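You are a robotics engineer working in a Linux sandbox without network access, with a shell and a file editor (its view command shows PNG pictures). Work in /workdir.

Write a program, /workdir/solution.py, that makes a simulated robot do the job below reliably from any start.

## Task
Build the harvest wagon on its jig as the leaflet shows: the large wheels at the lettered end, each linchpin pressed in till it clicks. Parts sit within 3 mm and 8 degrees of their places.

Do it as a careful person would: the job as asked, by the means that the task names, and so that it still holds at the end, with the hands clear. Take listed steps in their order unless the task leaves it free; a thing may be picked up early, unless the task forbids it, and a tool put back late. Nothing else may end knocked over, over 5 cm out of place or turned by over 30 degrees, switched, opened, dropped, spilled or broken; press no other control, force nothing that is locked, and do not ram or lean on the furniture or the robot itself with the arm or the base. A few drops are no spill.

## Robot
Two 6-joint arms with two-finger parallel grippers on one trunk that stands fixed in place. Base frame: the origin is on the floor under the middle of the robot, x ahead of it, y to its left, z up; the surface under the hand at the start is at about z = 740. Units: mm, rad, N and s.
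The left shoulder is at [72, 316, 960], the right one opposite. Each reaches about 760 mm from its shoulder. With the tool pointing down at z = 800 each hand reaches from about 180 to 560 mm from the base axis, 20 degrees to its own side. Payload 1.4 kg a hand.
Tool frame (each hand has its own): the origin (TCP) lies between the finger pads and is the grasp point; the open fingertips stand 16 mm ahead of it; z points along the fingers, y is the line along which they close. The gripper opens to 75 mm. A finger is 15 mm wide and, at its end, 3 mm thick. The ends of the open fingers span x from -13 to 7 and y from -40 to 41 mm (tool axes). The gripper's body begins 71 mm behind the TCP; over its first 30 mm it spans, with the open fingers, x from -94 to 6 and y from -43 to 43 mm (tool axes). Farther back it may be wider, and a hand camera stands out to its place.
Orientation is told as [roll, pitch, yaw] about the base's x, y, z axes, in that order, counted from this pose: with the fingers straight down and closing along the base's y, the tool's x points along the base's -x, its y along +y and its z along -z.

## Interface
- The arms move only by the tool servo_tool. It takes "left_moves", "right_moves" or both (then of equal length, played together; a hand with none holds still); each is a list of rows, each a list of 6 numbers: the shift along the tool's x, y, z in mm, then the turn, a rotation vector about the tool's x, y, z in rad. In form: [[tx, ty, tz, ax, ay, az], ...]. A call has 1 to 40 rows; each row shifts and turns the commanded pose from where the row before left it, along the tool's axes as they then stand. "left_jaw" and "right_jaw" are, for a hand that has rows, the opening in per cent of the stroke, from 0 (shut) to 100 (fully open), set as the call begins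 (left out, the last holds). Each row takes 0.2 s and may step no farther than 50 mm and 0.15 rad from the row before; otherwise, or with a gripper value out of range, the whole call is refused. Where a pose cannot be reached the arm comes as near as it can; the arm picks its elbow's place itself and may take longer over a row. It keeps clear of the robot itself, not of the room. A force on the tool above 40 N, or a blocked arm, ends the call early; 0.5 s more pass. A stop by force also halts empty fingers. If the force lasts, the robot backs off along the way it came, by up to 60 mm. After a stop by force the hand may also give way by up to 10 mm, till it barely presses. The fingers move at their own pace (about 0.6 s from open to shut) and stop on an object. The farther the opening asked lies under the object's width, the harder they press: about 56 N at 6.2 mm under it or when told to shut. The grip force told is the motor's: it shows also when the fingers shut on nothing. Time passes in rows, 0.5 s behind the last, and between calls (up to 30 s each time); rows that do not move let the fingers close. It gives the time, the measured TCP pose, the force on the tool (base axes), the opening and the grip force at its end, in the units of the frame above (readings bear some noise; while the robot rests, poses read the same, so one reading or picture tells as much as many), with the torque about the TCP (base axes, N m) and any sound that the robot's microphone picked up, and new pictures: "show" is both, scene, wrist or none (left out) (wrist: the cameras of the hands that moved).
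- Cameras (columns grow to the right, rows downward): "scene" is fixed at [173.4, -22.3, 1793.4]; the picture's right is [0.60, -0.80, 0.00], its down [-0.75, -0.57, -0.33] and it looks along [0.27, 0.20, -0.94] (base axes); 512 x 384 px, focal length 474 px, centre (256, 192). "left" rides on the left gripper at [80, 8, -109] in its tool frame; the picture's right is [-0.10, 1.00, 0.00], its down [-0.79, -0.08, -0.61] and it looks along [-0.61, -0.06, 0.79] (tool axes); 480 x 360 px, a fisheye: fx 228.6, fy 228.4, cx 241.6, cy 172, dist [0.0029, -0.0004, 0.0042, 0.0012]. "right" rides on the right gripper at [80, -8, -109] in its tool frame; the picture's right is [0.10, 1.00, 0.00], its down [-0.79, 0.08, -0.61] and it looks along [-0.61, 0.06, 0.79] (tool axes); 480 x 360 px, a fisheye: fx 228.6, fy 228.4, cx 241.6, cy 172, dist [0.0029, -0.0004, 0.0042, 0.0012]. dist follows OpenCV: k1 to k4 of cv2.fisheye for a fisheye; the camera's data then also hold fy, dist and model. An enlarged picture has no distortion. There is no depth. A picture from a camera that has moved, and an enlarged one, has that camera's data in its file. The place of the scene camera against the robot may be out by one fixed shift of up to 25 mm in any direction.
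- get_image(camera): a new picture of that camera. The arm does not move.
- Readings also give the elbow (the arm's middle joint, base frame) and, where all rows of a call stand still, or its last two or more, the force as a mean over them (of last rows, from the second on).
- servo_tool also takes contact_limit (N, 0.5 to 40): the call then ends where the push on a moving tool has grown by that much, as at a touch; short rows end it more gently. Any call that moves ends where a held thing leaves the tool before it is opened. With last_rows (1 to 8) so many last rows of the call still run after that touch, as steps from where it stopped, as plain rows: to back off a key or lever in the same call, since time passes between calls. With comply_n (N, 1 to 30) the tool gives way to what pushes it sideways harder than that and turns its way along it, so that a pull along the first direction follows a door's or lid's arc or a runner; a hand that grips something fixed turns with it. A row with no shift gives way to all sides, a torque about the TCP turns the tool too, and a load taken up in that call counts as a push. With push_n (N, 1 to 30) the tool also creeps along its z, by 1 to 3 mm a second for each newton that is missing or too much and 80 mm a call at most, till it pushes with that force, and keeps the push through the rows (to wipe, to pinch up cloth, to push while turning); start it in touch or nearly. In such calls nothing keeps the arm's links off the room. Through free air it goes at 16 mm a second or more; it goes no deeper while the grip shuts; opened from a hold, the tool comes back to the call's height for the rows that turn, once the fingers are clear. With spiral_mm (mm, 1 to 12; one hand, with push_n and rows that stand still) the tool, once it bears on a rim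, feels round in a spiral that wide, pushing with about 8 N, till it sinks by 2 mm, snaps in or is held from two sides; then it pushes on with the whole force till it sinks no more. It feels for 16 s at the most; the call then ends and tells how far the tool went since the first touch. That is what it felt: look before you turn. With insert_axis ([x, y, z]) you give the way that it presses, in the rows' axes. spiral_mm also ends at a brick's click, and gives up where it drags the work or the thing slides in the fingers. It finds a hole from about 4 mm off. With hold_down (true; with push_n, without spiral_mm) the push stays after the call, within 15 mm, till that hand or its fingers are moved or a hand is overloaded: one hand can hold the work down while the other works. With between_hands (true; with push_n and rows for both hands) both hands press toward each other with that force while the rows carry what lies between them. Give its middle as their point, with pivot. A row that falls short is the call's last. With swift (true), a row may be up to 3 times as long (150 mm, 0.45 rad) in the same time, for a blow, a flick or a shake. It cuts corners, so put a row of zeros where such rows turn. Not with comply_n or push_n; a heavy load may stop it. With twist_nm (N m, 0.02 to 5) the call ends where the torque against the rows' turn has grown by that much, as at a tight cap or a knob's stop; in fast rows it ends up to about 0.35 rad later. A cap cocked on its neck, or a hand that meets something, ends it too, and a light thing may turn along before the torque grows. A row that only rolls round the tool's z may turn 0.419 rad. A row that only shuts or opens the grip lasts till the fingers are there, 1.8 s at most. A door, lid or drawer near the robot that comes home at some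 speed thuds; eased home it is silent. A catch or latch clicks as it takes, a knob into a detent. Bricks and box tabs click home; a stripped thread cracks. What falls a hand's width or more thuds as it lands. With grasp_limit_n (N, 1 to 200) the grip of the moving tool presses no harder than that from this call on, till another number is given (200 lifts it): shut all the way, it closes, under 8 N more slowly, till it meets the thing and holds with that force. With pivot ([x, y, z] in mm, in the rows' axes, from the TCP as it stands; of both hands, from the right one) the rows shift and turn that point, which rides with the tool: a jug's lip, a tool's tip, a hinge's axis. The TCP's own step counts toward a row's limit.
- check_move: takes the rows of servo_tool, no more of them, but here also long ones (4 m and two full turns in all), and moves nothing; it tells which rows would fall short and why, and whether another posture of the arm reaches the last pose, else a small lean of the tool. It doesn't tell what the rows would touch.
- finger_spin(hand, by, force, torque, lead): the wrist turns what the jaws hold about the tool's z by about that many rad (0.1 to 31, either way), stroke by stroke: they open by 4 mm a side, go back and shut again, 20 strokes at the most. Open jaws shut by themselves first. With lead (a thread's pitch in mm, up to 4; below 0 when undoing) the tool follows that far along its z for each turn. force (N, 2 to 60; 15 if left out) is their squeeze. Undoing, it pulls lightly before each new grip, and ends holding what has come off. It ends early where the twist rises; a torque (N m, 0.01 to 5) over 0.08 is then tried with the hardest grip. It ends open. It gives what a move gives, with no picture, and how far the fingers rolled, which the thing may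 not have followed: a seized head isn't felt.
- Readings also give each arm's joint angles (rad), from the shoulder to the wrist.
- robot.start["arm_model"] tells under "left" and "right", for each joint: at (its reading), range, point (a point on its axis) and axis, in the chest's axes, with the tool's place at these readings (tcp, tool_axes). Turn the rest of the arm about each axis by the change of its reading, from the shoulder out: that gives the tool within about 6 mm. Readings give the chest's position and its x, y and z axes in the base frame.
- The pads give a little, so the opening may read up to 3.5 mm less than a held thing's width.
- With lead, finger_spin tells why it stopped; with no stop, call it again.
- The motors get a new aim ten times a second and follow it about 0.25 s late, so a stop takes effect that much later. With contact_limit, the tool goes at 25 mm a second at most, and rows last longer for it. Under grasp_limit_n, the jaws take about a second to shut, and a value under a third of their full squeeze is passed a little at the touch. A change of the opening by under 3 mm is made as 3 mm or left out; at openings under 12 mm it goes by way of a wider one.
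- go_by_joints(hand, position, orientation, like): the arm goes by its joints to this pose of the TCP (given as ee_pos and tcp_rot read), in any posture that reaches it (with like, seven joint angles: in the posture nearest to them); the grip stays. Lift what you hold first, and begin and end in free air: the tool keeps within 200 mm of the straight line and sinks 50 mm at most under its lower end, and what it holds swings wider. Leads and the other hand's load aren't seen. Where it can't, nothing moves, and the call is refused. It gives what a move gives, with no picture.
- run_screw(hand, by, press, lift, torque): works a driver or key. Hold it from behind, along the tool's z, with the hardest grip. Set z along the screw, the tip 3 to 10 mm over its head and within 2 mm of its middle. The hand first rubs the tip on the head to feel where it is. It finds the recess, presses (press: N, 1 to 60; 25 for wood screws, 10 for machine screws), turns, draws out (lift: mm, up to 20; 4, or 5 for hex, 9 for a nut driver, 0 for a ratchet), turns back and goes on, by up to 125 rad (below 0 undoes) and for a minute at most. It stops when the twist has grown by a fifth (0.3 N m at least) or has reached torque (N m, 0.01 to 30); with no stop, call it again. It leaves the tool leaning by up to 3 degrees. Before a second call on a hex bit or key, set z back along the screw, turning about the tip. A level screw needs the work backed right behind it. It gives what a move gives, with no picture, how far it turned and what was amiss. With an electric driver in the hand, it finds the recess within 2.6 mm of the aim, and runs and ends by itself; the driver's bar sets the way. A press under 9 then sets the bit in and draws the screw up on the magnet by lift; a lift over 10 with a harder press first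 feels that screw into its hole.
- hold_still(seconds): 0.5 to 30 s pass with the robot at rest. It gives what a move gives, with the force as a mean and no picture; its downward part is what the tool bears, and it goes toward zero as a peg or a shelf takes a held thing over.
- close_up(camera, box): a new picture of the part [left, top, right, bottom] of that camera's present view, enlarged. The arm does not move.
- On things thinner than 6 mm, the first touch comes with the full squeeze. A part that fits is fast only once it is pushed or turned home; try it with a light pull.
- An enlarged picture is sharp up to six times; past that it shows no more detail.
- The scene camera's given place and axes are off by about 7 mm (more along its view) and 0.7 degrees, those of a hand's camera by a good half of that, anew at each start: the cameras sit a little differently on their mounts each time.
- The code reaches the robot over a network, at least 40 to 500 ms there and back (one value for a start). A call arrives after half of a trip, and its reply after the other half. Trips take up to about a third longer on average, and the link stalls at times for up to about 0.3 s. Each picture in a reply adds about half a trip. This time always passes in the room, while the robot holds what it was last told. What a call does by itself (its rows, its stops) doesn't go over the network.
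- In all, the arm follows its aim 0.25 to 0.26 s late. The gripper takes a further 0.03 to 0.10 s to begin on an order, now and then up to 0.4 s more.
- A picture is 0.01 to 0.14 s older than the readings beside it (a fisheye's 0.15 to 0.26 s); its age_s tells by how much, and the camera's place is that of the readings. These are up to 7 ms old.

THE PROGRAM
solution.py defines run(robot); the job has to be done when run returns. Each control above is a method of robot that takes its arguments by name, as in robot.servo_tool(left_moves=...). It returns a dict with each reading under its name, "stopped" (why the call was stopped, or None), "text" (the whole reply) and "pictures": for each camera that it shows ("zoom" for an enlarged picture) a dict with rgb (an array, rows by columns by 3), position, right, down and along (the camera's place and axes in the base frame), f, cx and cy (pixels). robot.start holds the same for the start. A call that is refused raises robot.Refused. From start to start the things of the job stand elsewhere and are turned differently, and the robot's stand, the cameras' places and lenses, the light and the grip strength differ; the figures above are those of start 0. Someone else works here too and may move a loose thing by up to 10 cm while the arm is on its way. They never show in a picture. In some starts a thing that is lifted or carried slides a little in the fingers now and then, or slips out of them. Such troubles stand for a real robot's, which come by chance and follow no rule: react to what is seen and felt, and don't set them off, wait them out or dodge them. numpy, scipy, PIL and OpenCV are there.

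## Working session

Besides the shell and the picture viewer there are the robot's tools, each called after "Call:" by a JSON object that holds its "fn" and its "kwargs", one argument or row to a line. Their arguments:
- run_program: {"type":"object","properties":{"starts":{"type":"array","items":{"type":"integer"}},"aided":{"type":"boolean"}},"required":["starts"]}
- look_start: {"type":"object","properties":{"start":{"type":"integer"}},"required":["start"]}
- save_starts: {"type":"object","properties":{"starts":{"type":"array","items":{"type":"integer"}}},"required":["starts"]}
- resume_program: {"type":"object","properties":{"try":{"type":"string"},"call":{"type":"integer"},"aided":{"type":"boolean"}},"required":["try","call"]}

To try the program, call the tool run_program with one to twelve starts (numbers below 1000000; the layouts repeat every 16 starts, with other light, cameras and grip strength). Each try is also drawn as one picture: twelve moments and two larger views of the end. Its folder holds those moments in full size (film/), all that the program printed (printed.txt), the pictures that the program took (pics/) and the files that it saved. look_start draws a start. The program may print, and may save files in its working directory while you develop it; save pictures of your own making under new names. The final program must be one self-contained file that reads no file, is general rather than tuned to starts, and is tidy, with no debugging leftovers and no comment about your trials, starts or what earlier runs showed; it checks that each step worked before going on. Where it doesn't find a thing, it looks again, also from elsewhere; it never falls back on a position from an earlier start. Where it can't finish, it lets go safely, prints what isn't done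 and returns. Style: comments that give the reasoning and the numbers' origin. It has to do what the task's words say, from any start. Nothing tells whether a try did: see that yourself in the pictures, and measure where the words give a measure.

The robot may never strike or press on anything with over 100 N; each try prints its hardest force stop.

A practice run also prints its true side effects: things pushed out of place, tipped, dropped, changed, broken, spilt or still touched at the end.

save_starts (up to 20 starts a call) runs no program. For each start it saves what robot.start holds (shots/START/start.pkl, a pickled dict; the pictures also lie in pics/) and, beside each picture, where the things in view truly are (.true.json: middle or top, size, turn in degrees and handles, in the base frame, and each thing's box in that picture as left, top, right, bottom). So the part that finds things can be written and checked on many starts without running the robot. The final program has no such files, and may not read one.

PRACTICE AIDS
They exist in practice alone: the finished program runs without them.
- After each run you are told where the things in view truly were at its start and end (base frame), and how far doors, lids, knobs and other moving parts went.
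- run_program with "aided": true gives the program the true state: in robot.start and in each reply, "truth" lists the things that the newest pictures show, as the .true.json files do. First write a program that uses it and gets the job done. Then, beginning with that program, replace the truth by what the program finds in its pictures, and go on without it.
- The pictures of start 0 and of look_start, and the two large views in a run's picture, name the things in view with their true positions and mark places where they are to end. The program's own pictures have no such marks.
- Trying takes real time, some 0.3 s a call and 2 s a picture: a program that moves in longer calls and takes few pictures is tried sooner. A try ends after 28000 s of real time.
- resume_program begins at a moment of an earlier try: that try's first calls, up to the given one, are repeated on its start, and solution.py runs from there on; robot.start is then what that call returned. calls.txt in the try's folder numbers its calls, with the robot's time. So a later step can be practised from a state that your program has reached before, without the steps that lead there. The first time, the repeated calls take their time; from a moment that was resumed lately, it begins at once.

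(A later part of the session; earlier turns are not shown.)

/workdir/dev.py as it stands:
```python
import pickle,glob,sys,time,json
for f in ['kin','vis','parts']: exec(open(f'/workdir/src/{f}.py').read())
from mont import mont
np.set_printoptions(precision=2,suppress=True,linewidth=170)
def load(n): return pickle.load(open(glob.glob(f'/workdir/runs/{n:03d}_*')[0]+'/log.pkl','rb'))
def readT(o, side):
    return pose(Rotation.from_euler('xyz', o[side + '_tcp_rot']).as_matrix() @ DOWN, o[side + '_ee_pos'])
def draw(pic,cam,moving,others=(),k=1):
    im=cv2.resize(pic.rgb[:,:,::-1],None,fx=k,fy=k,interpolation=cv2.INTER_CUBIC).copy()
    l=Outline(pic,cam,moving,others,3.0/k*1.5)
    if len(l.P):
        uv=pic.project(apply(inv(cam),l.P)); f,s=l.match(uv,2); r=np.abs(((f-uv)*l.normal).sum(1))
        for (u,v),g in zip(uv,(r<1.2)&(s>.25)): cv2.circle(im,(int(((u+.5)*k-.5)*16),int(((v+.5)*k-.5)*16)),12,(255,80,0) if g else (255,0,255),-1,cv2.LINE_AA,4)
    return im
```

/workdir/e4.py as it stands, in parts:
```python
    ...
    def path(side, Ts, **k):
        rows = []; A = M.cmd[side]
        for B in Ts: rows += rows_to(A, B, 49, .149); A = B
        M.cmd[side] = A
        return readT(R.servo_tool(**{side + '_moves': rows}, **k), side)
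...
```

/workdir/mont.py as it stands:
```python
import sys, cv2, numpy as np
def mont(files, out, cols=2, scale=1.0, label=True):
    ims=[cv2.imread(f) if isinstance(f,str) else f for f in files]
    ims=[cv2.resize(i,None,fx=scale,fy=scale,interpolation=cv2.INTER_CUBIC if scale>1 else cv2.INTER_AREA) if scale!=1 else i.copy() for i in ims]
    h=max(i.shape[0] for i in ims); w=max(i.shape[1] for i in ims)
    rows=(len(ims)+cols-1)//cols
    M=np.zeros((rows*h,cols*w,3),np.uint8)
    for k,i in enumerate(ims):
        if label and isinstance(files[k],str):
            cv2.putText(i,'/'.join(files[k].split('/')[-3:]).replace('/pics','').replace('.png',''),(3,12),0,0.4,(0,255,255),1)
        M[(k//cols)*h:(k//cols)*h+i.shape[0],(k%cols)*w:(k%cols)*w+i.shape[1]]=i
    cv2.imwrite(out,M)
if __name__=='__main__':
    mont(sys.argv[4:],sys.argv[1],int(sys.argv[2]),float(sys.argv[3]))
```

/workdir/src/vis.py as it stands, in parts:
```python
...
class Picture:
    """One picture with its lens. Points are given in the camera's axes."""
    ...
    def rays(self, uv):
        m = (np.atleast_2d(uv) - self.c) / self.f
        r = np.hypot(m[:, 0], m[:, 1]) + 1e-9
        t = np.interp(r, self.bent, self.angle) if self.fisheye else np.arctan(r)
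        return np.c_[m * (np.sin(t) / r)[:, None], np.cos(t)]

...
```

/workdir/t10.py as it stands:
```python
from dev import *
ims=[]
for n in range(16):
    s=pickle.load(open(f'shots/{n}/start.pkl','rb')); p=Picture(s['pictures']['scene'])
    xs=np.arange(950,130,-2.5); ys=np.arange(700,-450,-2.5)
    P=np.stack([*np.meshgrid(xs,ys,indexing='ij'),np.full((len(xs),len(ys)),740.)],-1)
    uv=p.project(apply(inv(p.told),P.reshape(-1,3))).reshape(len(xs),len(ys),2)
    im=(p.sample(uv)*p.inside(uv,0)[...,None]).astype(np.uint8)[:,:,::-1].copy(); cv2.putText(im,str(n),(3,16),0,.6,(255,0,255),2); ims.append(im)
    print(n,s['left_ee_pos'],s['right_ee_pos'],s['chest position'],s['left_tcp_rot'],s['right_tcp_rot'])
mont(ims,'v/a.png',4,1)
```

View /workdir/v/a.png

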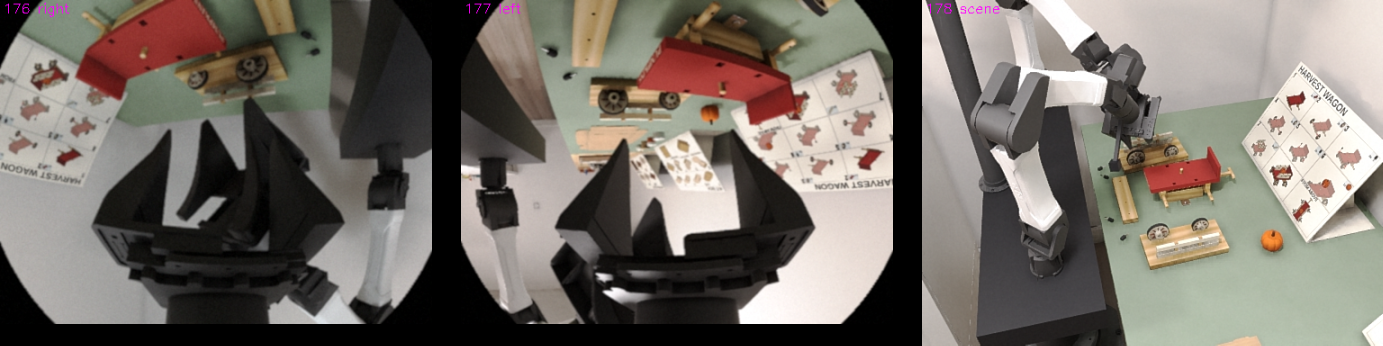

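View /workdir/v/b.png

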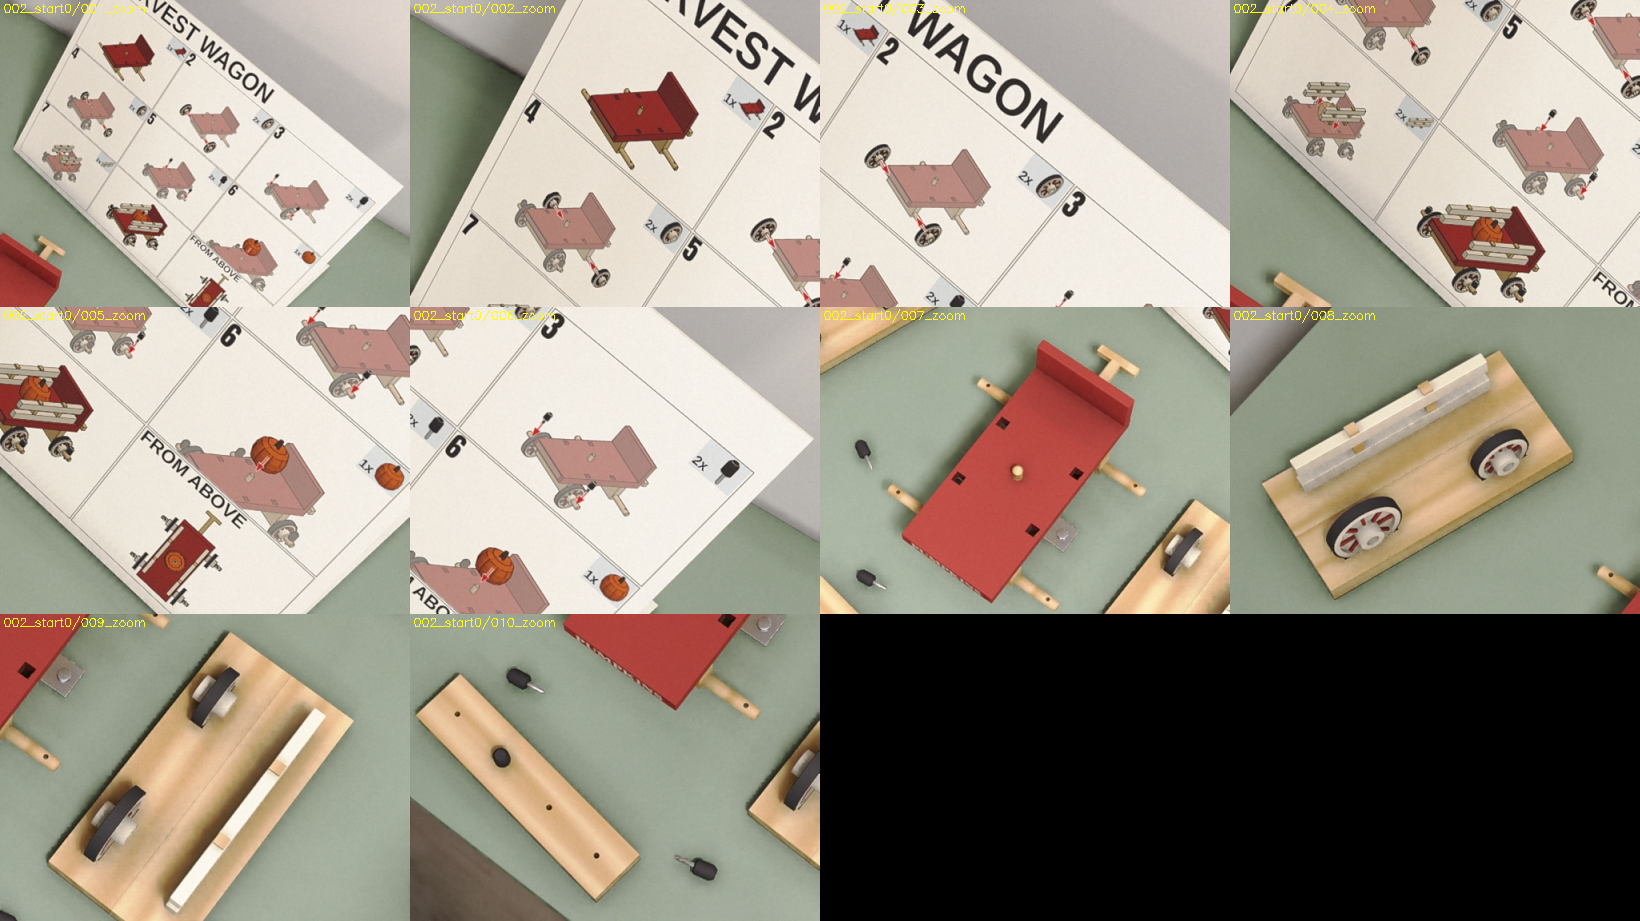

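```bash
cd /workdir && python - <<'E'
from dev import *
L=load(8); p=Picture(L[178][2]['pictures']['scene'])
for uv in [((1103-922)/.9,316/.9),((978-922)/.9,337/.9),((1078-922)/.9,110/.9),((1095-922)/.9,250/.9)]:
    d=p.rays(np.array(uv))[0]@p.told[:3,:3].T; o=p.told[:3,3]
    print([ (o+d*(z-o[2])/d[2]) for z in (960,940)])
E
mkdir -p old && cp -r src old/src1 && sed -i "s#/workdir/src/#/workdir/old/src1/#" dev.py && mv t[1-9].py t10.py e[1-4].py old/ 
cat > src/kin.py <<'E'
"""Builds the harvest wagon on its jig, in the leaflet's order: large wheels, their linchpins, small wheels, their
linchpins, pumpkin, stake sides.

The wagon fixes the world frame. Every part is a small solid model whose edges are fitted to the pictures, and the
fits of the wagon calibrate both arms. Grasps and paths are planned against these models; the last millimetres are
steered by the hand's camera, and each step is checked by eye, by touch or by ear. Units: mm, rad, N.
"""
import itertools

import cv2
import numpy as np
from scipy.spatial import ConvexHull
from scipy.spatial.distance import cdist
from scipy.spatial.transform import Rotation


# ---------------------------------------------------------------------------------------------------- geometry

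X, Y, Z = np.eye(3)
QUARTER = np.pi / 2
TABLE = 740.0                       # the table's top; the calibration takes up any difference
DOWN = np.diag([-1.0, 1.0, -1.0])   # the tool's axes at roll = pitch = yaw = 0


class Trouble(Exception):
    """A step did not go as planned; the caller looks again and tries anew."""


def length(v):
    return float(np.sqrt(np.dot(v, v)))


def unit(v):
    return np.asarray(v, float) / length(v)


def rot(v):
    angle = length(v)
    K = np.array([[0, -v[2], v[1]], [v[2], 0, -v[0]], [-v[1], v[0], 0]])
    if angle < 1e-9:
        return np.eye(3) + K
    return np.eye(3) + np.sin(angle) / angle * K + (1 - np.cos(angle)) / angle ** 2 * K @ K


def rotvec(R):
    return Rotation.from_matrix(R).as_rotvec()


def pose(R=np.eye(3), at=(0, 0, 0)):
    T = np.eye(4)
    T[:3, :3], T[:3, 3] = R, at
    return T


def shift(by):
    return pose(at=by)


def turn(axis, degrees):
    return pose(rot(axis * np.radians(degrees)))


def inv(T):
    return pose(T[:3, :3].T, -T[:3, :3].T @ T[:3, 3])


def apply(T, points):
    return np.asarray(points, float) @ T[:3, :3].T + T[:3, 3]


def motion(twist, centre):
    """The rigid motion that shifts `centre` by twist[:3] and turns about it by twist[3:]."""
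    R = rot(twist[3:])
    return pose(R, centre + twist[:3] - R @ centre)


def twist_of(M, centre):
    return np.r_[apply(M, centre) - centre, rotvec(M[:3, :3])]


def between(A, B, mm, rad):
    """Poses on the straight way from A (left out) to B, at most mm and rad apart."""
    twist = twist_of(B @ inv(A), A[:3, 3])
    n = int(np.ceil(max(length(twist[:3]) / mm, length(twist[3:]) / rad, 1e-6)))
    return [motion(twist * (i + 1) / n, A[:3, 3]) @ A for i in range(n)]


def swing(a, b):
    """The shortest rotation that takes direction a to direction b."""
    axis = np.cross(a, b)
    return rot(axis / (length(axis) + 1e-12) * np.arctan2(length(axis), np.dot(a, b)))


# -------------------------------------------------------------------------------------------------- kinematics
# Link lengths and ranges are those of robot.start["arm_model"]. Its third joint is fixed and left out here.

SHOULDER = {'left': np.array([60.0, 300.0, 960.0]), 'right': np.array([60.0, -300.0, 960.0])}
SENSE = {'left': np.array([-1, 1, 1, 1, -1, -1.0]), 'right': np.ones(6)}
UPPER_ARM, FOREARM, WRIST_LINK = 264.0, np.array([245.0, 0, 60]), 74.0
WRIST = np.array([44.0, 0, 166.3])  # from the wrist's centre to the TCP, in the tool's axes
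# The ranges stop short of a straight elbow and of the wrist's two singular ends.
LOWEST = np.array([-1.9, -1.45, 0.42, -1.536, 0.25, -2.059])
HIGHEST = np.array([1.9, 2.0, 3.0, 1.536, 2.89, 2.059])


def chain(side, q):
    """A point on each joint's axis, the axes, and the tool's pose."""
    s = SENSE[side]
    R = rot(Z * q[0] * s[0])
    points, axes = [SHOULDER[side]], [Z * s[0]]
    for link, angle in (((20, 0, 0), q[1]), (UPPER_ARM * Z, q[2] - QUARTER), (FOREARM, q[3] - QUARTER)):
        points.append(points[-1] + R @ link)
        axes.append(R[:, 1])
        R = R @ rot(Y * angle)
    points += 2 * [points[-1] - WRIST_LINK * R[:, 2]]
    axes.append(-R[:, 0] * s[4])
    R = R @ rot(-X * s[4] * (q[4] - QUARTER))
    axes.append(-R[:, 2] * s[5])
    R = R @ rot(-Z * s[5] * q[5]) @ DOWN
    return np.array(points), np.array(axes), pose(R, points[-1] + R @ WRIST)


def forward(side, q):
    return chain(side, q)[2]


def backward(side, T):
    """Joint angles (elbow up) for one pose or a stack of them; out of reach, the elbow comes out straight."""
    s = SENSE[side]
    x, y, z = np.moveaxis(T[..., :3, 3] - T[..., :3, :3] @ WRIST - SHOULDER[side], -1, 0)
    heading = np.arctan2(y, x)
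    N, cos, sin = T[..., :3, :3] @ DOWN, np.cos(heading)[..., None], np.sin(heading)[..., None]
    ahead, across = cos * N[..., 0, :] + sin * N[..., 1, :], cos * N[..., 1, :] - sin * N[..., 0, :]
    pitch = np.arctan2(ahead[..., 2], N[..., 2, 2])
    roll = -np.arcsin(np.clip(across[..., 2], -1, 1))
    spin = np.arctan2(across[..., 0], across[..., 1])
    r, h = np.hypot(x, y) - 20 + WRIST_LINK * np.sin(pitch), z + WRIST_LINK * np.cos(pitch)
    fore = length(FOREARM)
    bend = np.arccos(np.clip((r * r + h * h - UPPER_ARM ** 2 - fore ** 2) / (2 * UPPER_ARM * fore), -1, 1))
    lift = np.arctan2(r, h) - np.arctan2(fore * np.sin(bend), UPPER_ARM + fore * np.cos(bend))
    elbow = bend + np.arctan2(FOREARM[2], FOREARM[0])
    flex = (pitch - lift - elbow + 2 * np.pi) % (2 * np.pi) - np.pi
    return np.stack([heading * s[0], lift, elbow, flex, QUARTER - roll * s[4], -spin * s[5]], -1)


def room(q):
    """How far the joints are from the nearest end of their ranges."""
    return np.minimum(q - LOWEST, HIGHEST - q).min(-1)
E
python - <<'E'
import numpy as np
old={}; exec(open('/workdir/old/src1/kin.py').read(),old)
exec(open('/workdir/src/kin.py').read())
rng=np.random.default_rng(0)
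for side in SHOULDER:
    Q=rng.uniform([-1,0,.5,-1.4,.4,-2],[1,1.2,2.2,1.4,2.7,2],(200,6)); T=np.array([forward(side,q) for q in Q])
    print(np.abs(T-np.array([old['fk'](side,q) for q in Q])).max(), np.median(np.abs(backward(side,T)-Q).max(1)),(np.abs(backward(side,T)-Q).max(1)>1e-6).sum(), backward(side,T[0])-Q[0])
E
```

```text
[array([ 150.48, -524.05,  960.  ]), array([ 151.12, -511.33,  940.  ])]
[array([ -53.69, -515.12,  960.  ]), array([ -58.8 , -502.15,  940.  ])]
[array([182.73, 109.29, 960.  ]), array([184.27, 139.84, 940.  ])]
[array([ 157.89, -378.88,  960.  ]), array([ 158.74, -362.08,  940.  ])]
0.0 4.996003610813204e-16 0 [-1.11022302e-16 -1.66533454e-16  5.55111512e-16  2.22044605e-16
  0.00000000e+00  0.00000000e+00]
0.0 6.661338147750939e-16 0 [ 5.55111512e-17 -2.77555756e-16  2.22044605e-16 -2.22044605e-16
  0.00000000e+00  0.00000000e+00]
```

```bash
cd /workdir && cat > src/vis.py <<'E'


# ------------------------------------------------------------------------------------------------ solid models

# The materials' colours in white light, as the cameras show them. No edge is sought beside 'unknown'.
COLOURS = dict(table=(150, 170, 145), red=(195, 62, 58), wood=(232, 195, 142), black=(56, 54, 58),
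               white=(232, 226, 210), steel=(205, 203, 200), orange=(235, 125, 30), stem=(105, 70, 50),
               socket=(60, 16, 15), bore=(85, 55, 28), unknown=(150, 170, 145))
MATERIAL = {name: i for i, name in enumerate(COLOURS)}
RGB = np.array(list(COLOURS.values()), np.float32)
FAR = 30.0  # gaps wider than this are all the same to the planner


class Solid:
    """A convex lump: its planes serve for hiding and for distances, its edges for matching."""

    def __init__(self, points, material='unknown', weight=1.0):
        hull = ConvexHull(points)
        eq = hull.equations
        self.material, self.weight = MATERIAL[material], weight * (material != 'unknown')
        self.planes = eq[np.unique(np.round(eq, 4), axis=0, return_index=True)[1]]
        self.triangles, self.corners = hull.points[hull.simplices], hull.points[hull.vertices]
        self.centre = self.corners.mean(0)
        self.radius = np.linalg.norm(self.corners - self.centre, axis=1).max()
        face, k = np.nonzero(hull.neighbors > np.arange(len(eq))[:, None])
        n1, n2 = eq[face, :3], eq[hull.neighbors[face, k], :3]
        bend = (n1 * n2).sum(1)
        real = bend < 0.99999
        self.a, self.b = (hull.points[hull.simplices[face, (k + i) % 3]][real] for i in (1, 2))
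        self.n1, self.n2, self.crease = n1[real], n2[real], bend[real] < 0.8

    def skin(self, spacing):
        """Points all over the surface, about `spacing` apart, the corners among them."""
        points = [self.corners]
        for a, b, c in self.triangles:
            n = int(max(length(b - a), length(c - a), length(c - b)) / spacing * 1.5) + 1
            i, j = np.triu_indices(n + 1)
            points.append(a + np.outer(i, b - a) / n + np.outer(n - j, c - a) / n)
        points = np.vstack(points)
        return points[np.unique(np.round(points / spacing), axis=0, return_index=True)[1]]


class Shape(list):
    """Solids that move as one, with a ball round them all. A body is a (shape, pose) pair."""

    def __init__(self, solids):
        super().__init__(solids)
        corners = np.vstack([s.corners for s in solids])
        self.centre = (corners.min(0) + corners.max(0)) / 2
        self.radius = np.linalg.norm(corners - self.centre, axis=1).max()


def box(x, y, z, *look):
    return Solid(list(itertools.product(x, y, z)), *look)


def lathe(profile, *look, place=np.eye(4), sides=32):
    """A turned shape about z from (height, radius) pairs; the polygon straddles the circle."""
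    t = (np.arange(sides) + 0.5) * 2 * np.pi / sides
    ring = np.c_[np.cos(t), np.sin(t), 0 * t] * 2 / (1 + np.cos(np.pi / sides))
    return Solid(apply(place, np.vstack([ring * r + Z * h for h, r in profile])), *look)


def gap(balls, bodies):
    """The least distance between balls (rows of x, y, z, radius) and bodies; below zero they overlap."""
    least = FAR
    for shape, T in bodies:
        offset = balls[:, :3] - apply(T, shape.centre)
        near = balls[np.einsum('ij,ij->i', offset, offset) < (shape.radius + max(least, 0) + balls[:, 3]) ** 2]
        if not len(near):
            continue
        points = apply(inv(T), near[:, :3])
        for solid in shape:
            offset = points - solid.centre
            i = np.einsum('ij,ij->i', offset, offset) < (solid.radius + max(least, 0) + near[:, 3]) ** 2
            if i.any():
                outside = (points[i] @ solid.planes[:, :3].T + solid.planes[:, 3]).max(1)
                least = min(least, (outside - near[i, 3]).min())
    return least


def carried(T, balls):
    return np.c_[apply(T, balls[:, :3]), balls[:, 3]]


def cast(bodies, eye, rays):
    """Distance, material and upward share of the normal where each ray from `eye` first meets something."""
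    depth = np.where(rays[:, 2] < -1e-3, (TABLE - eye[2]) / np.minimum(rays[:, 2], -1e-3), 1e5)
    material, up = np.zeros(len(rays), int), np.ones(len(rays))

    def grazing(ball, origin, directions):
        v = ball.centre - origin
        return np.nonzero(v @ v - np.maximum(directions @ v, 0) ** 2 < ball.radius ** 2)[0]

    for shape, T in bodies:
        origin, directions = apply(inv(T), eye), rays @ T[:3, :3]
        if not len(grazing(shape, origin, directions)):
            continue
        for s in shape:
            near = grazing(s, origin, directions)
            if not len(near):
                continue
            slope = directions[near] @ s.planes[:, :3].T
            t = -(s.planes[:, :3] @ origin + s.planes[:, 3]) / np.where(np.abs(slope) < 1e-9, 1e-9, slope)
            entries = np.where(slope < 0, t, -1e9)
            face, entry = entries.argmax(1), entries.max(1)
            hit = (entry < np.where(slope < 0, 1e9, t).min(1)) & (entry > 0) & (entry < depth[near])
            i = near[hit]
            depth[i], material[i], up[i] = entry[hit], s.material, s.planes[face[hit], :3] @ T[2, :3]
    return depth, material, up


# ---------------------------------------------------------------------------------- fitting models to pictures

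def features(rgb):
    """Log brightness and two log colour ratios: exposure and colour cast only shift them."""
    r, g, b = np.moveaxis(np.log(rgb.astype(np.float32) + 14), -1, 0)
    return np.stack([0.17 * (r + g + b), 1.8 * (r - g), 0.9 * (g - b)], -1)


class Picture:
    """One picture with its lens. `told` is the camera's pose as given, `camera` the one believed."""

    def __init__(self, data, camera=None):
        self.colour = np.ascontiguousarray(data['rgb'], np.float32)
        self.size = np.array(self.colour.shape[1::-1])
        self.f = np.array([data['f'], data.get('fy', data['f'])])
        self.c = np.array([data['cx'], data['cy']]) - 0.5   # array indices count from the first pixel's middle
        self.fisheye = data.get('model') == 'fisheye'
        if self.fisheye:
            self.angle = np.linspace(0, 2.0, 400)
            self.bent = self.angle * np.polyval(np.r_[data['dist'][::-1], 1], self.angle ** 2)
        axes = Rotation.from_matrix(np.array([data['right'], data['down'], data['along']]).T).as_matrix()
        self.told = pose(axes, data['position'])
        self.camera = self.told if camera is None else camera

    def project(self, points):
        p = (np.atleast_2d(points) - self.camera[:3, 3]) @ self.camera[:3, :3]
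        if self.fisheye:
            r = np.hypot(p[:, 0], p[:, 1]) + 1e-9
            scale = np.interp(np.arctan2(r, p[:, 2]), self.angle, self.bent) / r
        else:
            scale = 1 / np.maximum(p[:, 2], 1.0)
        return self.c + self.f * p[:, :2] * scale[:, None]

    def rays(self, pixels):
        m = (np.atleast_2d(pixels) - self.c) / self.f
        r = np.hypot(m[:, 0], m[:, 1]) + 1e-9
        t = np.interp(r, self.bent, self.angle) if self.fisheye else np.arctan(r)
        return np.c_[m * (np.sin(t) / r)[:, None], np.cos(t)] @ self.camera[:3, :3].T

    def scale(self, point):
        """Pixels for a millimetre at that point."""
        return self.f[0] / length(point - self.camera[:3, 3])

    def inside(self, pixels, margin=3):
        ok = ((pixels >= margin) & (pixels < self.size - margin)).all(-1)
        if self.fisheye:  # the lens's circle of light fades out at about one focal length from the middle
            ok &= np.linalg.norm(pixels - self.c, axis=-1) < self.f[0]
        return ok

    def sample(self, pixels, image=None):
        pixels = np.asarray(pixels, np.float32)
        return cv2.remap(self.colour if image is None else image, pixels[..., 0], pixels[..., 1], cv2.INTER_LINEAR,
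                         borderMode=cv2.BORDER_REPLICATE)


def likeness(found, expected):
    """0 to 1: how well a colour step in a picture agrees with the expected one, in kind and in size."""
    dot = np.maximum((found * expected).sum(-1), 0)
    size = (expected ** 2).sum(-1)
    return np.tanh(2.2 * dot / size) * dot ** 2 / (size * (found ** 2).sum(-1) + 1e-6)


class Outline:
    """Points on the visible edges of some bodies, each with the colour step to expect there."""

    def __init__(self, picture, bodies, others, spacing):
        self.picture = picture
        eye = picture.camera[:3, 3]
        A, B, weight = [], [], []
        for shape, T in bodies:
            origin = apply(inv(T), eye)
            for s in shape:
                if s.weight:
                    front1, front2 = (((origin - s.a) * n).sum(1) > 0 for n in (s.n1, s.n2))
                    use = (front1 != front2) | (front1 & s.crease)
                    A.append(apply(T, s.a[use]))
                    B.append(apply(T, s.b[use]))
                    weight.append(np.full(use.sum(), s.weight))
        A, B, weight = np.vstack(A), np.vstack(B), np.concatenate(weight)
        spans = np.minimum(np.linalg.norm(picture.project(A) - picture.project(B), axis=1), 2000)
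        ends = np.cumsum(spans)
        at = np.arange(spacing / 2, spans.sum() - 1e-6, spacing)
        edge = np.searchsorted(ends, at)
        P = B[edge] + (A - B)[edge] * ((ends[edge] - at) / spans[edge])[:, None]
        uv = picture.project(P)
        ok = picture.inside(uv) & ((P - eye) @ picture.camera[:3, 2] > 10)
        edge, P, uv = edge[ok], P[ok], uv[ok]
        tangent = picture.project(P + 1e-3 * (B - A)[edge]) - uv
        normal = tangent[:, ::-1] * (1, -1) / (np.linalg.norm(tangent, axis=1)[:, None] + 1e-12)
        probes = picture.rays(np.vstack([uv + k * normal for k in (0, -1.2, 1.2, -2.5, 2.5)]))
        depth, material, up = (v.reshape(5, -1) for v in cast(list(bodies) + list(others), eye, probes))
        # The light comes from above, so upright faces are the darker ones.
        shaded = RGB[material[1:3]] * (0.7 + 0.3 * np.maximum(up[1:3], -0.3))[..., None]
        step = np.diff(features(shaded), axis=0)[0]
        size, distance = np.linalg.norm(step, axis=1), np.linalg.norm(P - eye, axis=1)
        ok = (depth[0] > distance - 0.4) & (size > 0.12) & (material != MATERIAL['unknown']).all(0)
        # An edge right beside another one can't be told from it.
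        ok &= (depth[1:].min(0) > distance - 25) & (material[1] == material[3]) & (material[2] == material[4])
        self.points, self.pixels, self.normal, self.step = P[ok], uv[ok], normal[ok], step[ok]
        self.weight = (weight[edge] * np.where(material[1] == material[2], 0.3, 1) * np.minimum(size / 0.4, 1))[ok]

    def best_shift(self, reach):
        """The shift of the whole outline, within `reach` pixels, that agrees best; and how well it does."""
        grain = max(1.0, reach / 12)
        image = self.picture.colour if grain < 1.5 else cv2.GaussianBlur(self.picture.colour, (0, 0), 0.6 * grain)
        k = np.arange(-int(reach / grain), int(reach / grain) + 1) * grain
        shifts = np.stack(np.meshgrid(k, k), -1).reshape(-1, 2)
        i = np.arange(0, len(self.pixels), len(self.pixels) // 150 + 1)
        at, across = self.pixels[i, None] + shifts, self.normal[i, None] * (0.8 + 0.7 * grain)
        found = features(self.picture.sample(at + across, image)) - features(self.picture.sample(at - across, image))
        score = self.weight[i] @ (likeness(found, self.step[i, None]) * self.picture.inside(at))
        best = np.argmax(score * (1 - 0.1 * (shifts ** 2).sum(1) / reach ** 2))
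        return shifts[best], score[best] / self.weight[i].sum()

    def match(self, pixels, reach):
        """Seeks each point's edge along its normal: where it lies (`found`) and how `sure` that is."""
        s = np.arange(-reach - 3, reach + 3.1, 0.5)
        line = pixels[:, None] + s[:, None] * self.normal[:, None]
        along = self.normal[:, None, ::-1] * (1, -1)
        rgb = sum(self.picture.sample(line + k * along) for k in (-1.2, 0, 1.2)) / 3
        F = features(rgb)
        mid = np.arange(6, len(s) - 6)
        like = likeness(F[:, mid + 3] - F[:, mid - 3], self.step[:, None])
        sharp = np.maximum(((F[:, mid + 1] - F[:, mid - 1]) * self.step[:, None]).sum(-1), 0)
        sharp /= sharp.max(1, initial=1e-6)[:, None]
        best = np.argmax(like * (0.6 + 0.4 * sharp) * (1 - 0.35 * (s[mid] / (reach + 0.5)) ** 2), 1)
        rows = np.arange(len(pixels))
        # Ratios lean toward the darker side, so the edge itself is placed by the plain colours.
        window = rgb[rows[:, None], mid[best][:, None] + np.arange(-6, 7)]
        slope = ((window[:, 2:] - window[:, :-2]) * (window[:, 10] - window[:, 2])[:, None]).sum(-1)
        slope = np.maximum(slope[:, 1:-1] - 0.4 * np.maximum(slope[:, 2:9].max(1), 0)[:, None], 0) + 1e-9
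        place = s[mid[best]] + 0.5 * (slope @ np.arange(-4, 5)) / slope.sum(1)
        self.found = pixels + place[:, None] * self.normal
        self.sure = like[rows, best] * self.picture.inside(pixels)


class Fit:
    """Shifts and turns bodies as one, about `centre`, till their edges lie on those in the pictures.

    spread: how far off they may be, three shifts and three turns along `axes`. search: how far to look for them
    (mm). Gives `motion`, its `covariance`, the `agreement` (the share of the outline that was found) and `count`
    (how many points of it).
    """

    def __init__(self, pictures, bodies, others, centre, spread, axes=np.eye(3), search=0.0, rounds=(5, 3, 1.5)):
        self.motion, self.agreement, self.count, self.expected = np.eye(4), 0.0, 0, 0
        basis = np.kron(np.eye(2), axes) * spread
        self.covariance = basis @ basis.T
        radius = max(shape.radius for shape, _ in bodies)
        x = np.zeros(6)
        for n, reach in enumerate(rounds):
            now = [(shape, self.motion @ T) for shape, T in bodies]
            lines = [Outline(p, now, others, np.clip(radius * p.scale(centre) / 12, 1.5, 4)) for p in pictures]
            self.lines = lines = [line for line in lines if len(line.points) >= 5]
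            if not lines:
                return
            for line in lines:
                far = search * line.picture.scale(centre) if n == 0 else 0
                line.match(line.pixels + (line.best_shift(far)[0] if far > 2 else 0), reach)
                line.home = apply(inv(self.motion), line.points)

            def misses(x):
                M = motion(basis @ x, centre)
                return np.concatenate([((line.picture.project(apply(M, line.home)) - line.found) * line.normal).sum(1)
                                       for line in lines])

            weight, sure = (np.concatenate([getattr(line, k) for line in lines]) for k in ('weight', 'sure'))
            r = misses(x)
            for soft in (max(4 * reach, np.abs(r).mean() * 2), reach, 0.5 * reach, max(0.25 * reach, 0.5)):
                J = np.array([misses(x + d) - r for d in 1e-3 * np.eye(6)]).T * 1e3
                # Neighbouring points err alike, so each counts as if it were good to 1.5 px only.
                w = weight * sure * (sure > 0.15) / (1 + (r / soft) ** 2) ** 2 / 1.5 ** 2
                normal = J.T @ (J * w[:, None]) + np.eye(6)
                x -= np.linalg.solve(normal, J.T @ (w * r) + x)
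                r = misses(x)
            self.motion = motion(basis @ x, centre)
        good = (np.abs(r) < 1.2) & (sure > 0.25)
        self.agreement, self.count, self.expected = weight @ good / weight.sum(), int(good.sum()), len(good)
        self.covariance = basis @ np.linalg.inv(normal) @ basis.T
E
cat > src/parts.py <<'E'


# --------------------------------------------------------------------------------------------------- the parts
# All sizes were measured in enlarged pictures of the kit and of the gripper.

BED_TOP, AXLE_RADIUS, AXLE_END, PIN_HOLE = 68.0, 4.5, 85.7, 76.5
AXLES = {'large wheel': (-62.0, 36.0), 'small wheel': (62.0, 30.0)}  # x and z; the lettered end is at -x
BOLSTER, HUB = 44.8, 12.0                                            # half their lengths along the axle
SOCKETS = (30.0, 37.0)
ON_AXLE = turn(X, -90)                                               # lays z along the wagon's y


def wagon_shape():
    """The origin is on the table under the peg; x points to the headboard."""
    solids = [box((-95, 95), (-45, 45), (54, BED_TOP), 'red'), box((87, 95), (-45, 45), (67, 108), 'red'),
              lathe([(67, 4), (81.3, 4), (82.5, 2.8)], 'wood', sides=16),
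              box((-53, 53), (-22, 22), (0, 40), 'wood', 0), box((-53, 53), (-21, 21), (40, 50)),       # jig
              box((-12, 12), (-52, 52), (0, 4)),                                                        # its feet
              box((90, 149), (-5, 5), (36, 44)), box((141, 149), (-20, 20), (36, 44)),                  # tongue
              box((-95.1, -94), (-38, 38), (55.5, 66.5))]                                               # letters
    t = np.linspace(0, 2 * np.pi, 16, endpoint=False)
    for (x, z), s in itertools.product(AXLES.values(), (1, -1)):
        solids.append(lathe([(s * 40, AXLE_RADIUS), (s * (AXLE_END - 1), AXLE_RADIUS), (s * AXLE_END, 3.5)], 'wood',
                            place=shift((x, 0, z)) @ ON_AXLE, sides=24))
        rim = np.c_[1.8 * np.cos(t), s * PIN_HOLE + 1.8 * np.sin(t), np.sqrt(4.56 ** 2 - (1.8 * np.cos(t)) ** 2)]
        solids.append(Solid(np.vstack([rim, rim * (1, 1, 0)]) + (x, 0, z), 'bore', 3))
    solids += [box((x - 7, x + 7), (-BOLSTER, BOLSTER), (z - 8, 63), 'wood', 0.5) for x, z in AXLES.values()]
    solids += [box((x - 4.3, x + 4.3), (y - 4.3, y + 4.3), (67, BED_TOP + 0.02), 'socket')
               for x, y in itertools.product(*((-v, v) for v in SOCKETS))]
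    return Shape(solids)


WAGON = wagon_shape()

# The gripper, a little larger than life. A finger is a wedge, given by sections: z, x from, x to, thickness.
WEDGE = [(16, -3.8, 7, 2.3), (4, -14, 7.3, 4.4), (-22, -37, 7.5, 11.5), (-56, -68, 8, 26)]
FINGERS = {s: Shape([Solid([(x, s * y, z) for z, x0, x1, thick in pair for x in (x0, x1) for y in (0, thick)])
                     for pair in zip(WEDGE, WEDGE[1:])]) for s in (1, -1)}
PALM = Shape([box((-94, 8), (-48, 48), (-101, -58)),
              lathe([(-175, 33), (-100, 33)], place=shift(-44 * X), sides=10),                  # motor
              box((-20, 70), (-16, 16), (-135, -105)),                                          # camera's stalk
              Solid(apply(pose(rot(-0.66 * Y), (80, 0, -109)), box((-16, 16), (-25, 25), (-30, 3)).corners))])
# The last 12 mm of each finger as its own camera sees them; they tell where that camera sits.
TIPS = {s: Shape([Solid([(x, s * y, z) for x, z, thick in ((5.5, 16, 1.7), (-3.6, 16, 2), (6.5, 15, 2), (7, 3, 4.6),
                                                          (-14.8, 3, 4.2)) for y in (0, thick)], 'black'),
                  box((-16, 8), (-s, 6 * s), (-20, 3.5))]) for s in (1, -1)}
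PINCH = 10.0  # things are held this far ahead of the TCP, where the pads reach 6 mm beyond them on all sides


def as_balls(shape, spacings, radii):
    return np.vstack([np.insert(solid.skin(spacing), 3, radius, 1)
                      for solid, spacing, radius in zip(shape, spacings, radii)])


# Only the fingertips are steered by eye, so the parts farther back get a wider berth.
FINGER_BALLS = {s: as_balls(FINGERS[s], (3, 5, 9), (0, 0.7, 2)) for s in (1, -1)}
PALM_BALLS = as_balls(PALM, (16, 25, 20, 12), (5, 6, 5, 3))


def gripper(T, opening, fingers=FINGERS):
    return [(fingers[s], T @ shift(s * opening / 2 * Y)) for s in (1, -1)] + [(PALM, T)]


def gripper_balls(opening):
    return np.vstack([FINGER_BALLS[s] + (0, s * opening / 2, 0, 0) for s in (1, -1)] + [PALM_BALLS])


class Grasp:
    """The tool's pose in a part's frame: it closes on `point` along `closing` and comes in along `approach`."""

    def __init__(self, point, closing, approach, width, cost, depth=PINCH):
        self.tool = pose(np.c_[np.cross(closing, approach), closing, approach], point - depth * approach)
        self.width, self.cost = width, cost
        self.opening = max(width + 8, 12.5)  # below 12 mm the fingers would first swing wider


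class Kind:
    """A sort of thing: its shape, the turns that leave it alike, and the ways to hold it."""

    def __init__(self, name, solids, grasps=(), spins=1, flip=None):
        self.name, self.shape, self.round = name, Shape(solids), spins > 2
        self.balls = as_balls(solids, [max(3, self.shape.radius / 8)] * len(solids), [0] * len(solids))
        alike = [turn(Z, 360 * i / spins) for i in range(spins)]
        self.alike = np.array(alike + ([T @ flip for T in alike] if flip is not None else []))
        self.grasps = [g for g in grasps if gap(carried(g.tool, gripper_balls(g.opening)), [(self.shape, np.eye(4))]) > 2]


def lean(direction, about, degrees):
    return rot(about * np.radians(degrees)) @ direction


def wheel_kind(name, R):
    """The axis is z. Held across its tread it can go all the way home; by its faces it can be reached from afar."""
    solids = [lathe([(-4.4, R - 0.6), (-3.8, R), (3.8, R), (4.4, R - 0.6)], 'black', sides=40),
              lathe([(-4.43, R - 1.85), (4.43, R - 1.85)], 'white', sides=40),
              lathe([(-4.46, R - 6), (4.46, R - 6)], sides=20),                                 # web and spokes
              lathe([(-HUB, 9), (HUB, 9)], 'white', sides=24)]
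    grasps = [Grasp(0 * X, Y, lean(-X, Y, a), 2 * R, abs(a) / 60, depth) for a in range(-90, 91, 15) for depth in (10, 12)]
    grasps += [Grasp(X * (R / 3 + 11.5), Z, lean(-X, Z, a), 8.8, 2.5 + abs(a) / 60) for a in range(-60, 61, 15)]
    return Kind(name, solids, grasps, 48, turn(X, 180))


def pin_kind():
    """The origin is under the head. The shaft serves to lend it to the other hand."""
    solids = [lathe([(0, 3.5), (2, 5.5), (13, 5.5), (15, 3.5)], 'black', sides=24),
              lathe([(-13, 0.6), (-11, 1.6), (0.5, 1.6)], 'steel', sides=12)]
    grasps = [Grasp(10 * Z, Y, lean(-Z, Y, a), 11, abs(a) / 100, 10 if abs(a) < 60 else 11.5) for a in range(-120, 121, 15)]
    grasps += [Grasp(-11 * Z, Y, lean(Z, Y, a), 3.2, 1, 10 if abs(a) < 60 else 11.5) for a in range(-105, 106, 15)]
    return Kind('linchpin', solids, grasps, 48)


def pumpkin_kind():
    profile = [(0, 12), (4, 19.5), (11, 24.3), (21, 26), (31, 24.3), (38, 19.5), (42, 12)]
    solids = [lathe(profile, 'orange', sides=24), lathe([(41, 4), (52, 3)], 'stem', sides=10)]
    grasps = [Grasp(21 * Z, Y, lean(-Z, Y, a), 52, abs(a) / 90, 7) for a in range(-70, 71, 10)]
    return Kind('pumpkin', solids, grasps, 48)


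def side_kind():
    """The origin is midway between the stakes' feet; x runs along the rails."""
    solids = [box((-77.8, 77.8), (-4.35, 4.35), z, 'white') for z in ((13.4, 25.4), (37.7, 50))]
    solids += [box((x - 4, x + 4), (-3.9, 3.9), (0, 53), 'wood') for x in (-SOCKETS[0], SOCKETS[0])]
    grasps = [Grasp(np.array([x, 0, 43.5]), Y, lean(-Z, Y, a), 8.7, abs(a) / 90 + abs(x) / 25)
              for x in (0, -15, 15, -45, 45) for a in range(-60, 61, 10)]
    return Kind('stake side', solids, grasps, 2)


LARGE, SMALL = wheel_kind('large wheel', 27.9), wheel_kind('small wheel', 21.9)
PIN, PUMPKIN, SIDE = pin_kind(), pumpkin_kind(), side_kind()
RACK = Kind('rack', [box((-100, 100), (-50, 50), (0, 16), 'wood')])
BLOCK = Kind('pin block', [box((-85, 85), (-20, 20), (0, 16), 'wood')])
BLOCK_HOLES = [shift((x, 0, 16)) for x in (-63, -21, 21, 63)]


def rack_places(mirror):
    """Where a rack holds its parts. The two racks are mirror images."""
    return {LARGE: shift((-58, -30 * mirror, 34.5)) @ ON_AXLE, SMALL: shift((52, -30 * mirror, 28.5)) @ ON_AXLE,
            SIDE: shift((0, 30 * mirror, 3))}
E
cat > dev.py <<'E'
import pickle,glob,sys,time,json,os
from mont import mont
for f in os.environ.get('MODS','kin vis parts hand cell plan job').split():
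    if os.path.exists(f'/workdir/src/{f}.py'): exec(compile(open(f'/workdir/src/{f}.py').read(),f'/workdir/src/{f}.py','exec'))
np.set_printoptions(precision=2,suppress=True,linewidth=170)
def rundir(n): return glob.glob(f'/workdir/runs/{n:03d}_*')[0]
def load(n):
    d=rundir(n); L=pickle.load(open(d+'/log.pkl','rb'))
    return L
def shot(n): return pickle.load(open(f'/workdir/shots/{n}/start.pkl','rb'))
def draw(pic,bodies,others=(),k=1,im=None):
    if im is None: im=cv2.resize(pic.colour.astype(np.uint8)[:,:,::-1],None,fx=k,fy=k,interpolation=cv2.INTER_CUBIC).copy()
    l=Outline(pic,bodies,others,4.5/k)
    if len(l.points):
        l.match(l.pixels,2); r=np.abs(((l.found-l.pixels)*l.normal).sum(1))
        for (u,v),g in zip(l.pixels,(r<1.2)&(l.sure>.25)): cv2.circle(im,(int(((u+.5)*k-.5)*16),int(((v+.5)*k-.5)*16)),12,(255,80,0) if g else (255,0,255),-1,cv2.LINE_AA,4)
    return im
E
time python - <<'E'
import sys; sys.path.insert(0,'/workdir')
from dev import *
for k in (LARGE,SMALL,PIN,PUMPKIN,SIDE): print(k.name,len(k.grasps),len(k.balls),[(g.width,round(float(np.degrees(np.arctan2(g.tool[0,2],-g.tool[2,2]))))) for g in k.grasps][:40])
print(len(gripper_balls(10)))
# colour classes on the scene pictures
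ims=[]
for n in (1,2,4,6,8,10):
    p=Picture(shot(n)['pictures']['scene']); F=features(cv2.GaussianBlur(p.colour,(0,0),.6))
    g=F[...,1]<-.12; t=np.median(F[g],0); print(n,t,g.mean()); D=F-t
    l,a,b=np.moveaxis(D,-1,0); o=np.full(p.colour.shape,128,np.uint8)
    o[np.abs(a)<.13]=(0,160,0); o[(a>.25)&(a<1)&(b>-.03)&(l>-.2)]=(100,200,255); o[(a>1.1)&(b<.1)]=(0,0,255); o[(a>.9)&(b>.3)]=(0,128,255); o[(a>.1)&(a<.8)&(l<-.22)]=0; o[(l>.07)&(a>.1)&(a<.5)&(b<0)]=255
    ims+=[p.colour.astype(np.uint8)[:,:,::-1],o]
mont(ims,'v/a.png',4,.9)
E
```

```text
large wheel 35 1408 [(55.8, 0), (55.8, 0), (55.8, -15), (55.8, -15), (55.8, -30), (55.8, -30), (55.8, -45), (55.8, -45), (55.8, -60), (55.8, -60), (55.8, -75), (55.8, -75), (55.8, -90), (55.8, -90), (55.8, -105), (55.8, -105), (55.8, -120), (55.8, -120), (55.8, -135), (55.8, -135), (55.8, -150), (55.8, -150), (55.8, -165), (55.8, -165), (55.8, -180), (55.8, -180), (8.8, -90), (8.8, -90), (8.8, -90), (8.8, -90), (8.8, -90), (8.8, -90), (8.8, -90), (8.8, -90), (8.8, -90)]
small wheel 32 1368 [(43.8, 0), (43.8, 0), (43.8, -15), (43.8, -15), (43.8, -30), (43.8, -30), (43.8, -45), (43.8, -45), (43.8, -60), (43.8, -60), (43.8, -75), (43.8, -75), (43.8, -90), (43.8, -90), (43.8, -105), (43.8, -105), (43.8, -120), (43.8, -120), (43.8, -135), (43.8, -135), (43.8, -150), (43.8, -150), (43.8, -165), (43.8, -165), (43.8, -180), (43.8, -180), (8.8, -90), (8.8, -90), (8.8, -90), (8.8, -90), (8.8, -90), (8.8, -90)]
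linchpin 31 107 [(11, 120), (11, 105), (11, 90), (11, 75), (11, 60), (11, 45), (11, 30), (11, 15), (11, 0), (11, -15), (11, -30), (11, -45), (11, -60), (11, -75), (11, -90), (11, -105), (11, -120), (3.2, -75), (3.2, -90), (3.2, -105), (3.2, -120), (3.2, -135), (3.2, -150), (3.2, -165), (3.2, 180), (3.2, 165), (3.2, 150), (3.2, 135), (3.2, 120), (3.2, 105), (3.2, 90)]
pumpkin 15 761 [(52, 70), (52, 60), (52, 50), (52, 40), (52, 30), (52, 20), (52, 10), (52, 0), (52, -10), (52, -20), (52, -30), (52, -40), (52, -50), (52, -60), (52, -70)]
stake side 42 80 [(8.7, 50), (8.7, 40), (8.7, 30), (8.7, 20), (8.7, 10), (8.7, 0), (8.7, -10), (8.7, -20), (8.7, 50), (8.7, 40), (8.7, 30), (8.7, 20), (8.7, 10), (8.7, 0), (8.7, -10), (8.7, -20), (8.7, 50), (8.7, 40), (8.7, 30), (8.7, 20), (8.7, 10), (8.7, 0), (8.7, -10), (8.7, -20), (8.7, 50), (8.7, 40), (8.7, 30), (8.7, 20), (8.7, 10), (8.7, 0), (8.7, -10), (8.7, -20), (8.7, 50), (8.7, 40), (8.7, 30), (8.7, 20), (8.7, 10), (8.7, 0), (8.7, -10), (8.7, -20)]
884
1 [ 2.5  -0.13  0.23] 0.023386637369791668
2 [ 2.6  -0.18  0.05] 0.23085530598958334
4 [ 2.53 -0.19  0.1 ] 0.234100341796875
6 [ 2.54 -0.13  0.14] 0.030588785807291668
8 [ 2.55 -0.13  0.17] 0.00982666015625
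10 [ 2.68 -0.15  0.12] 0.260009765625
real	0m1.480s
user	0m0.916s
sys	0m0.198s
```

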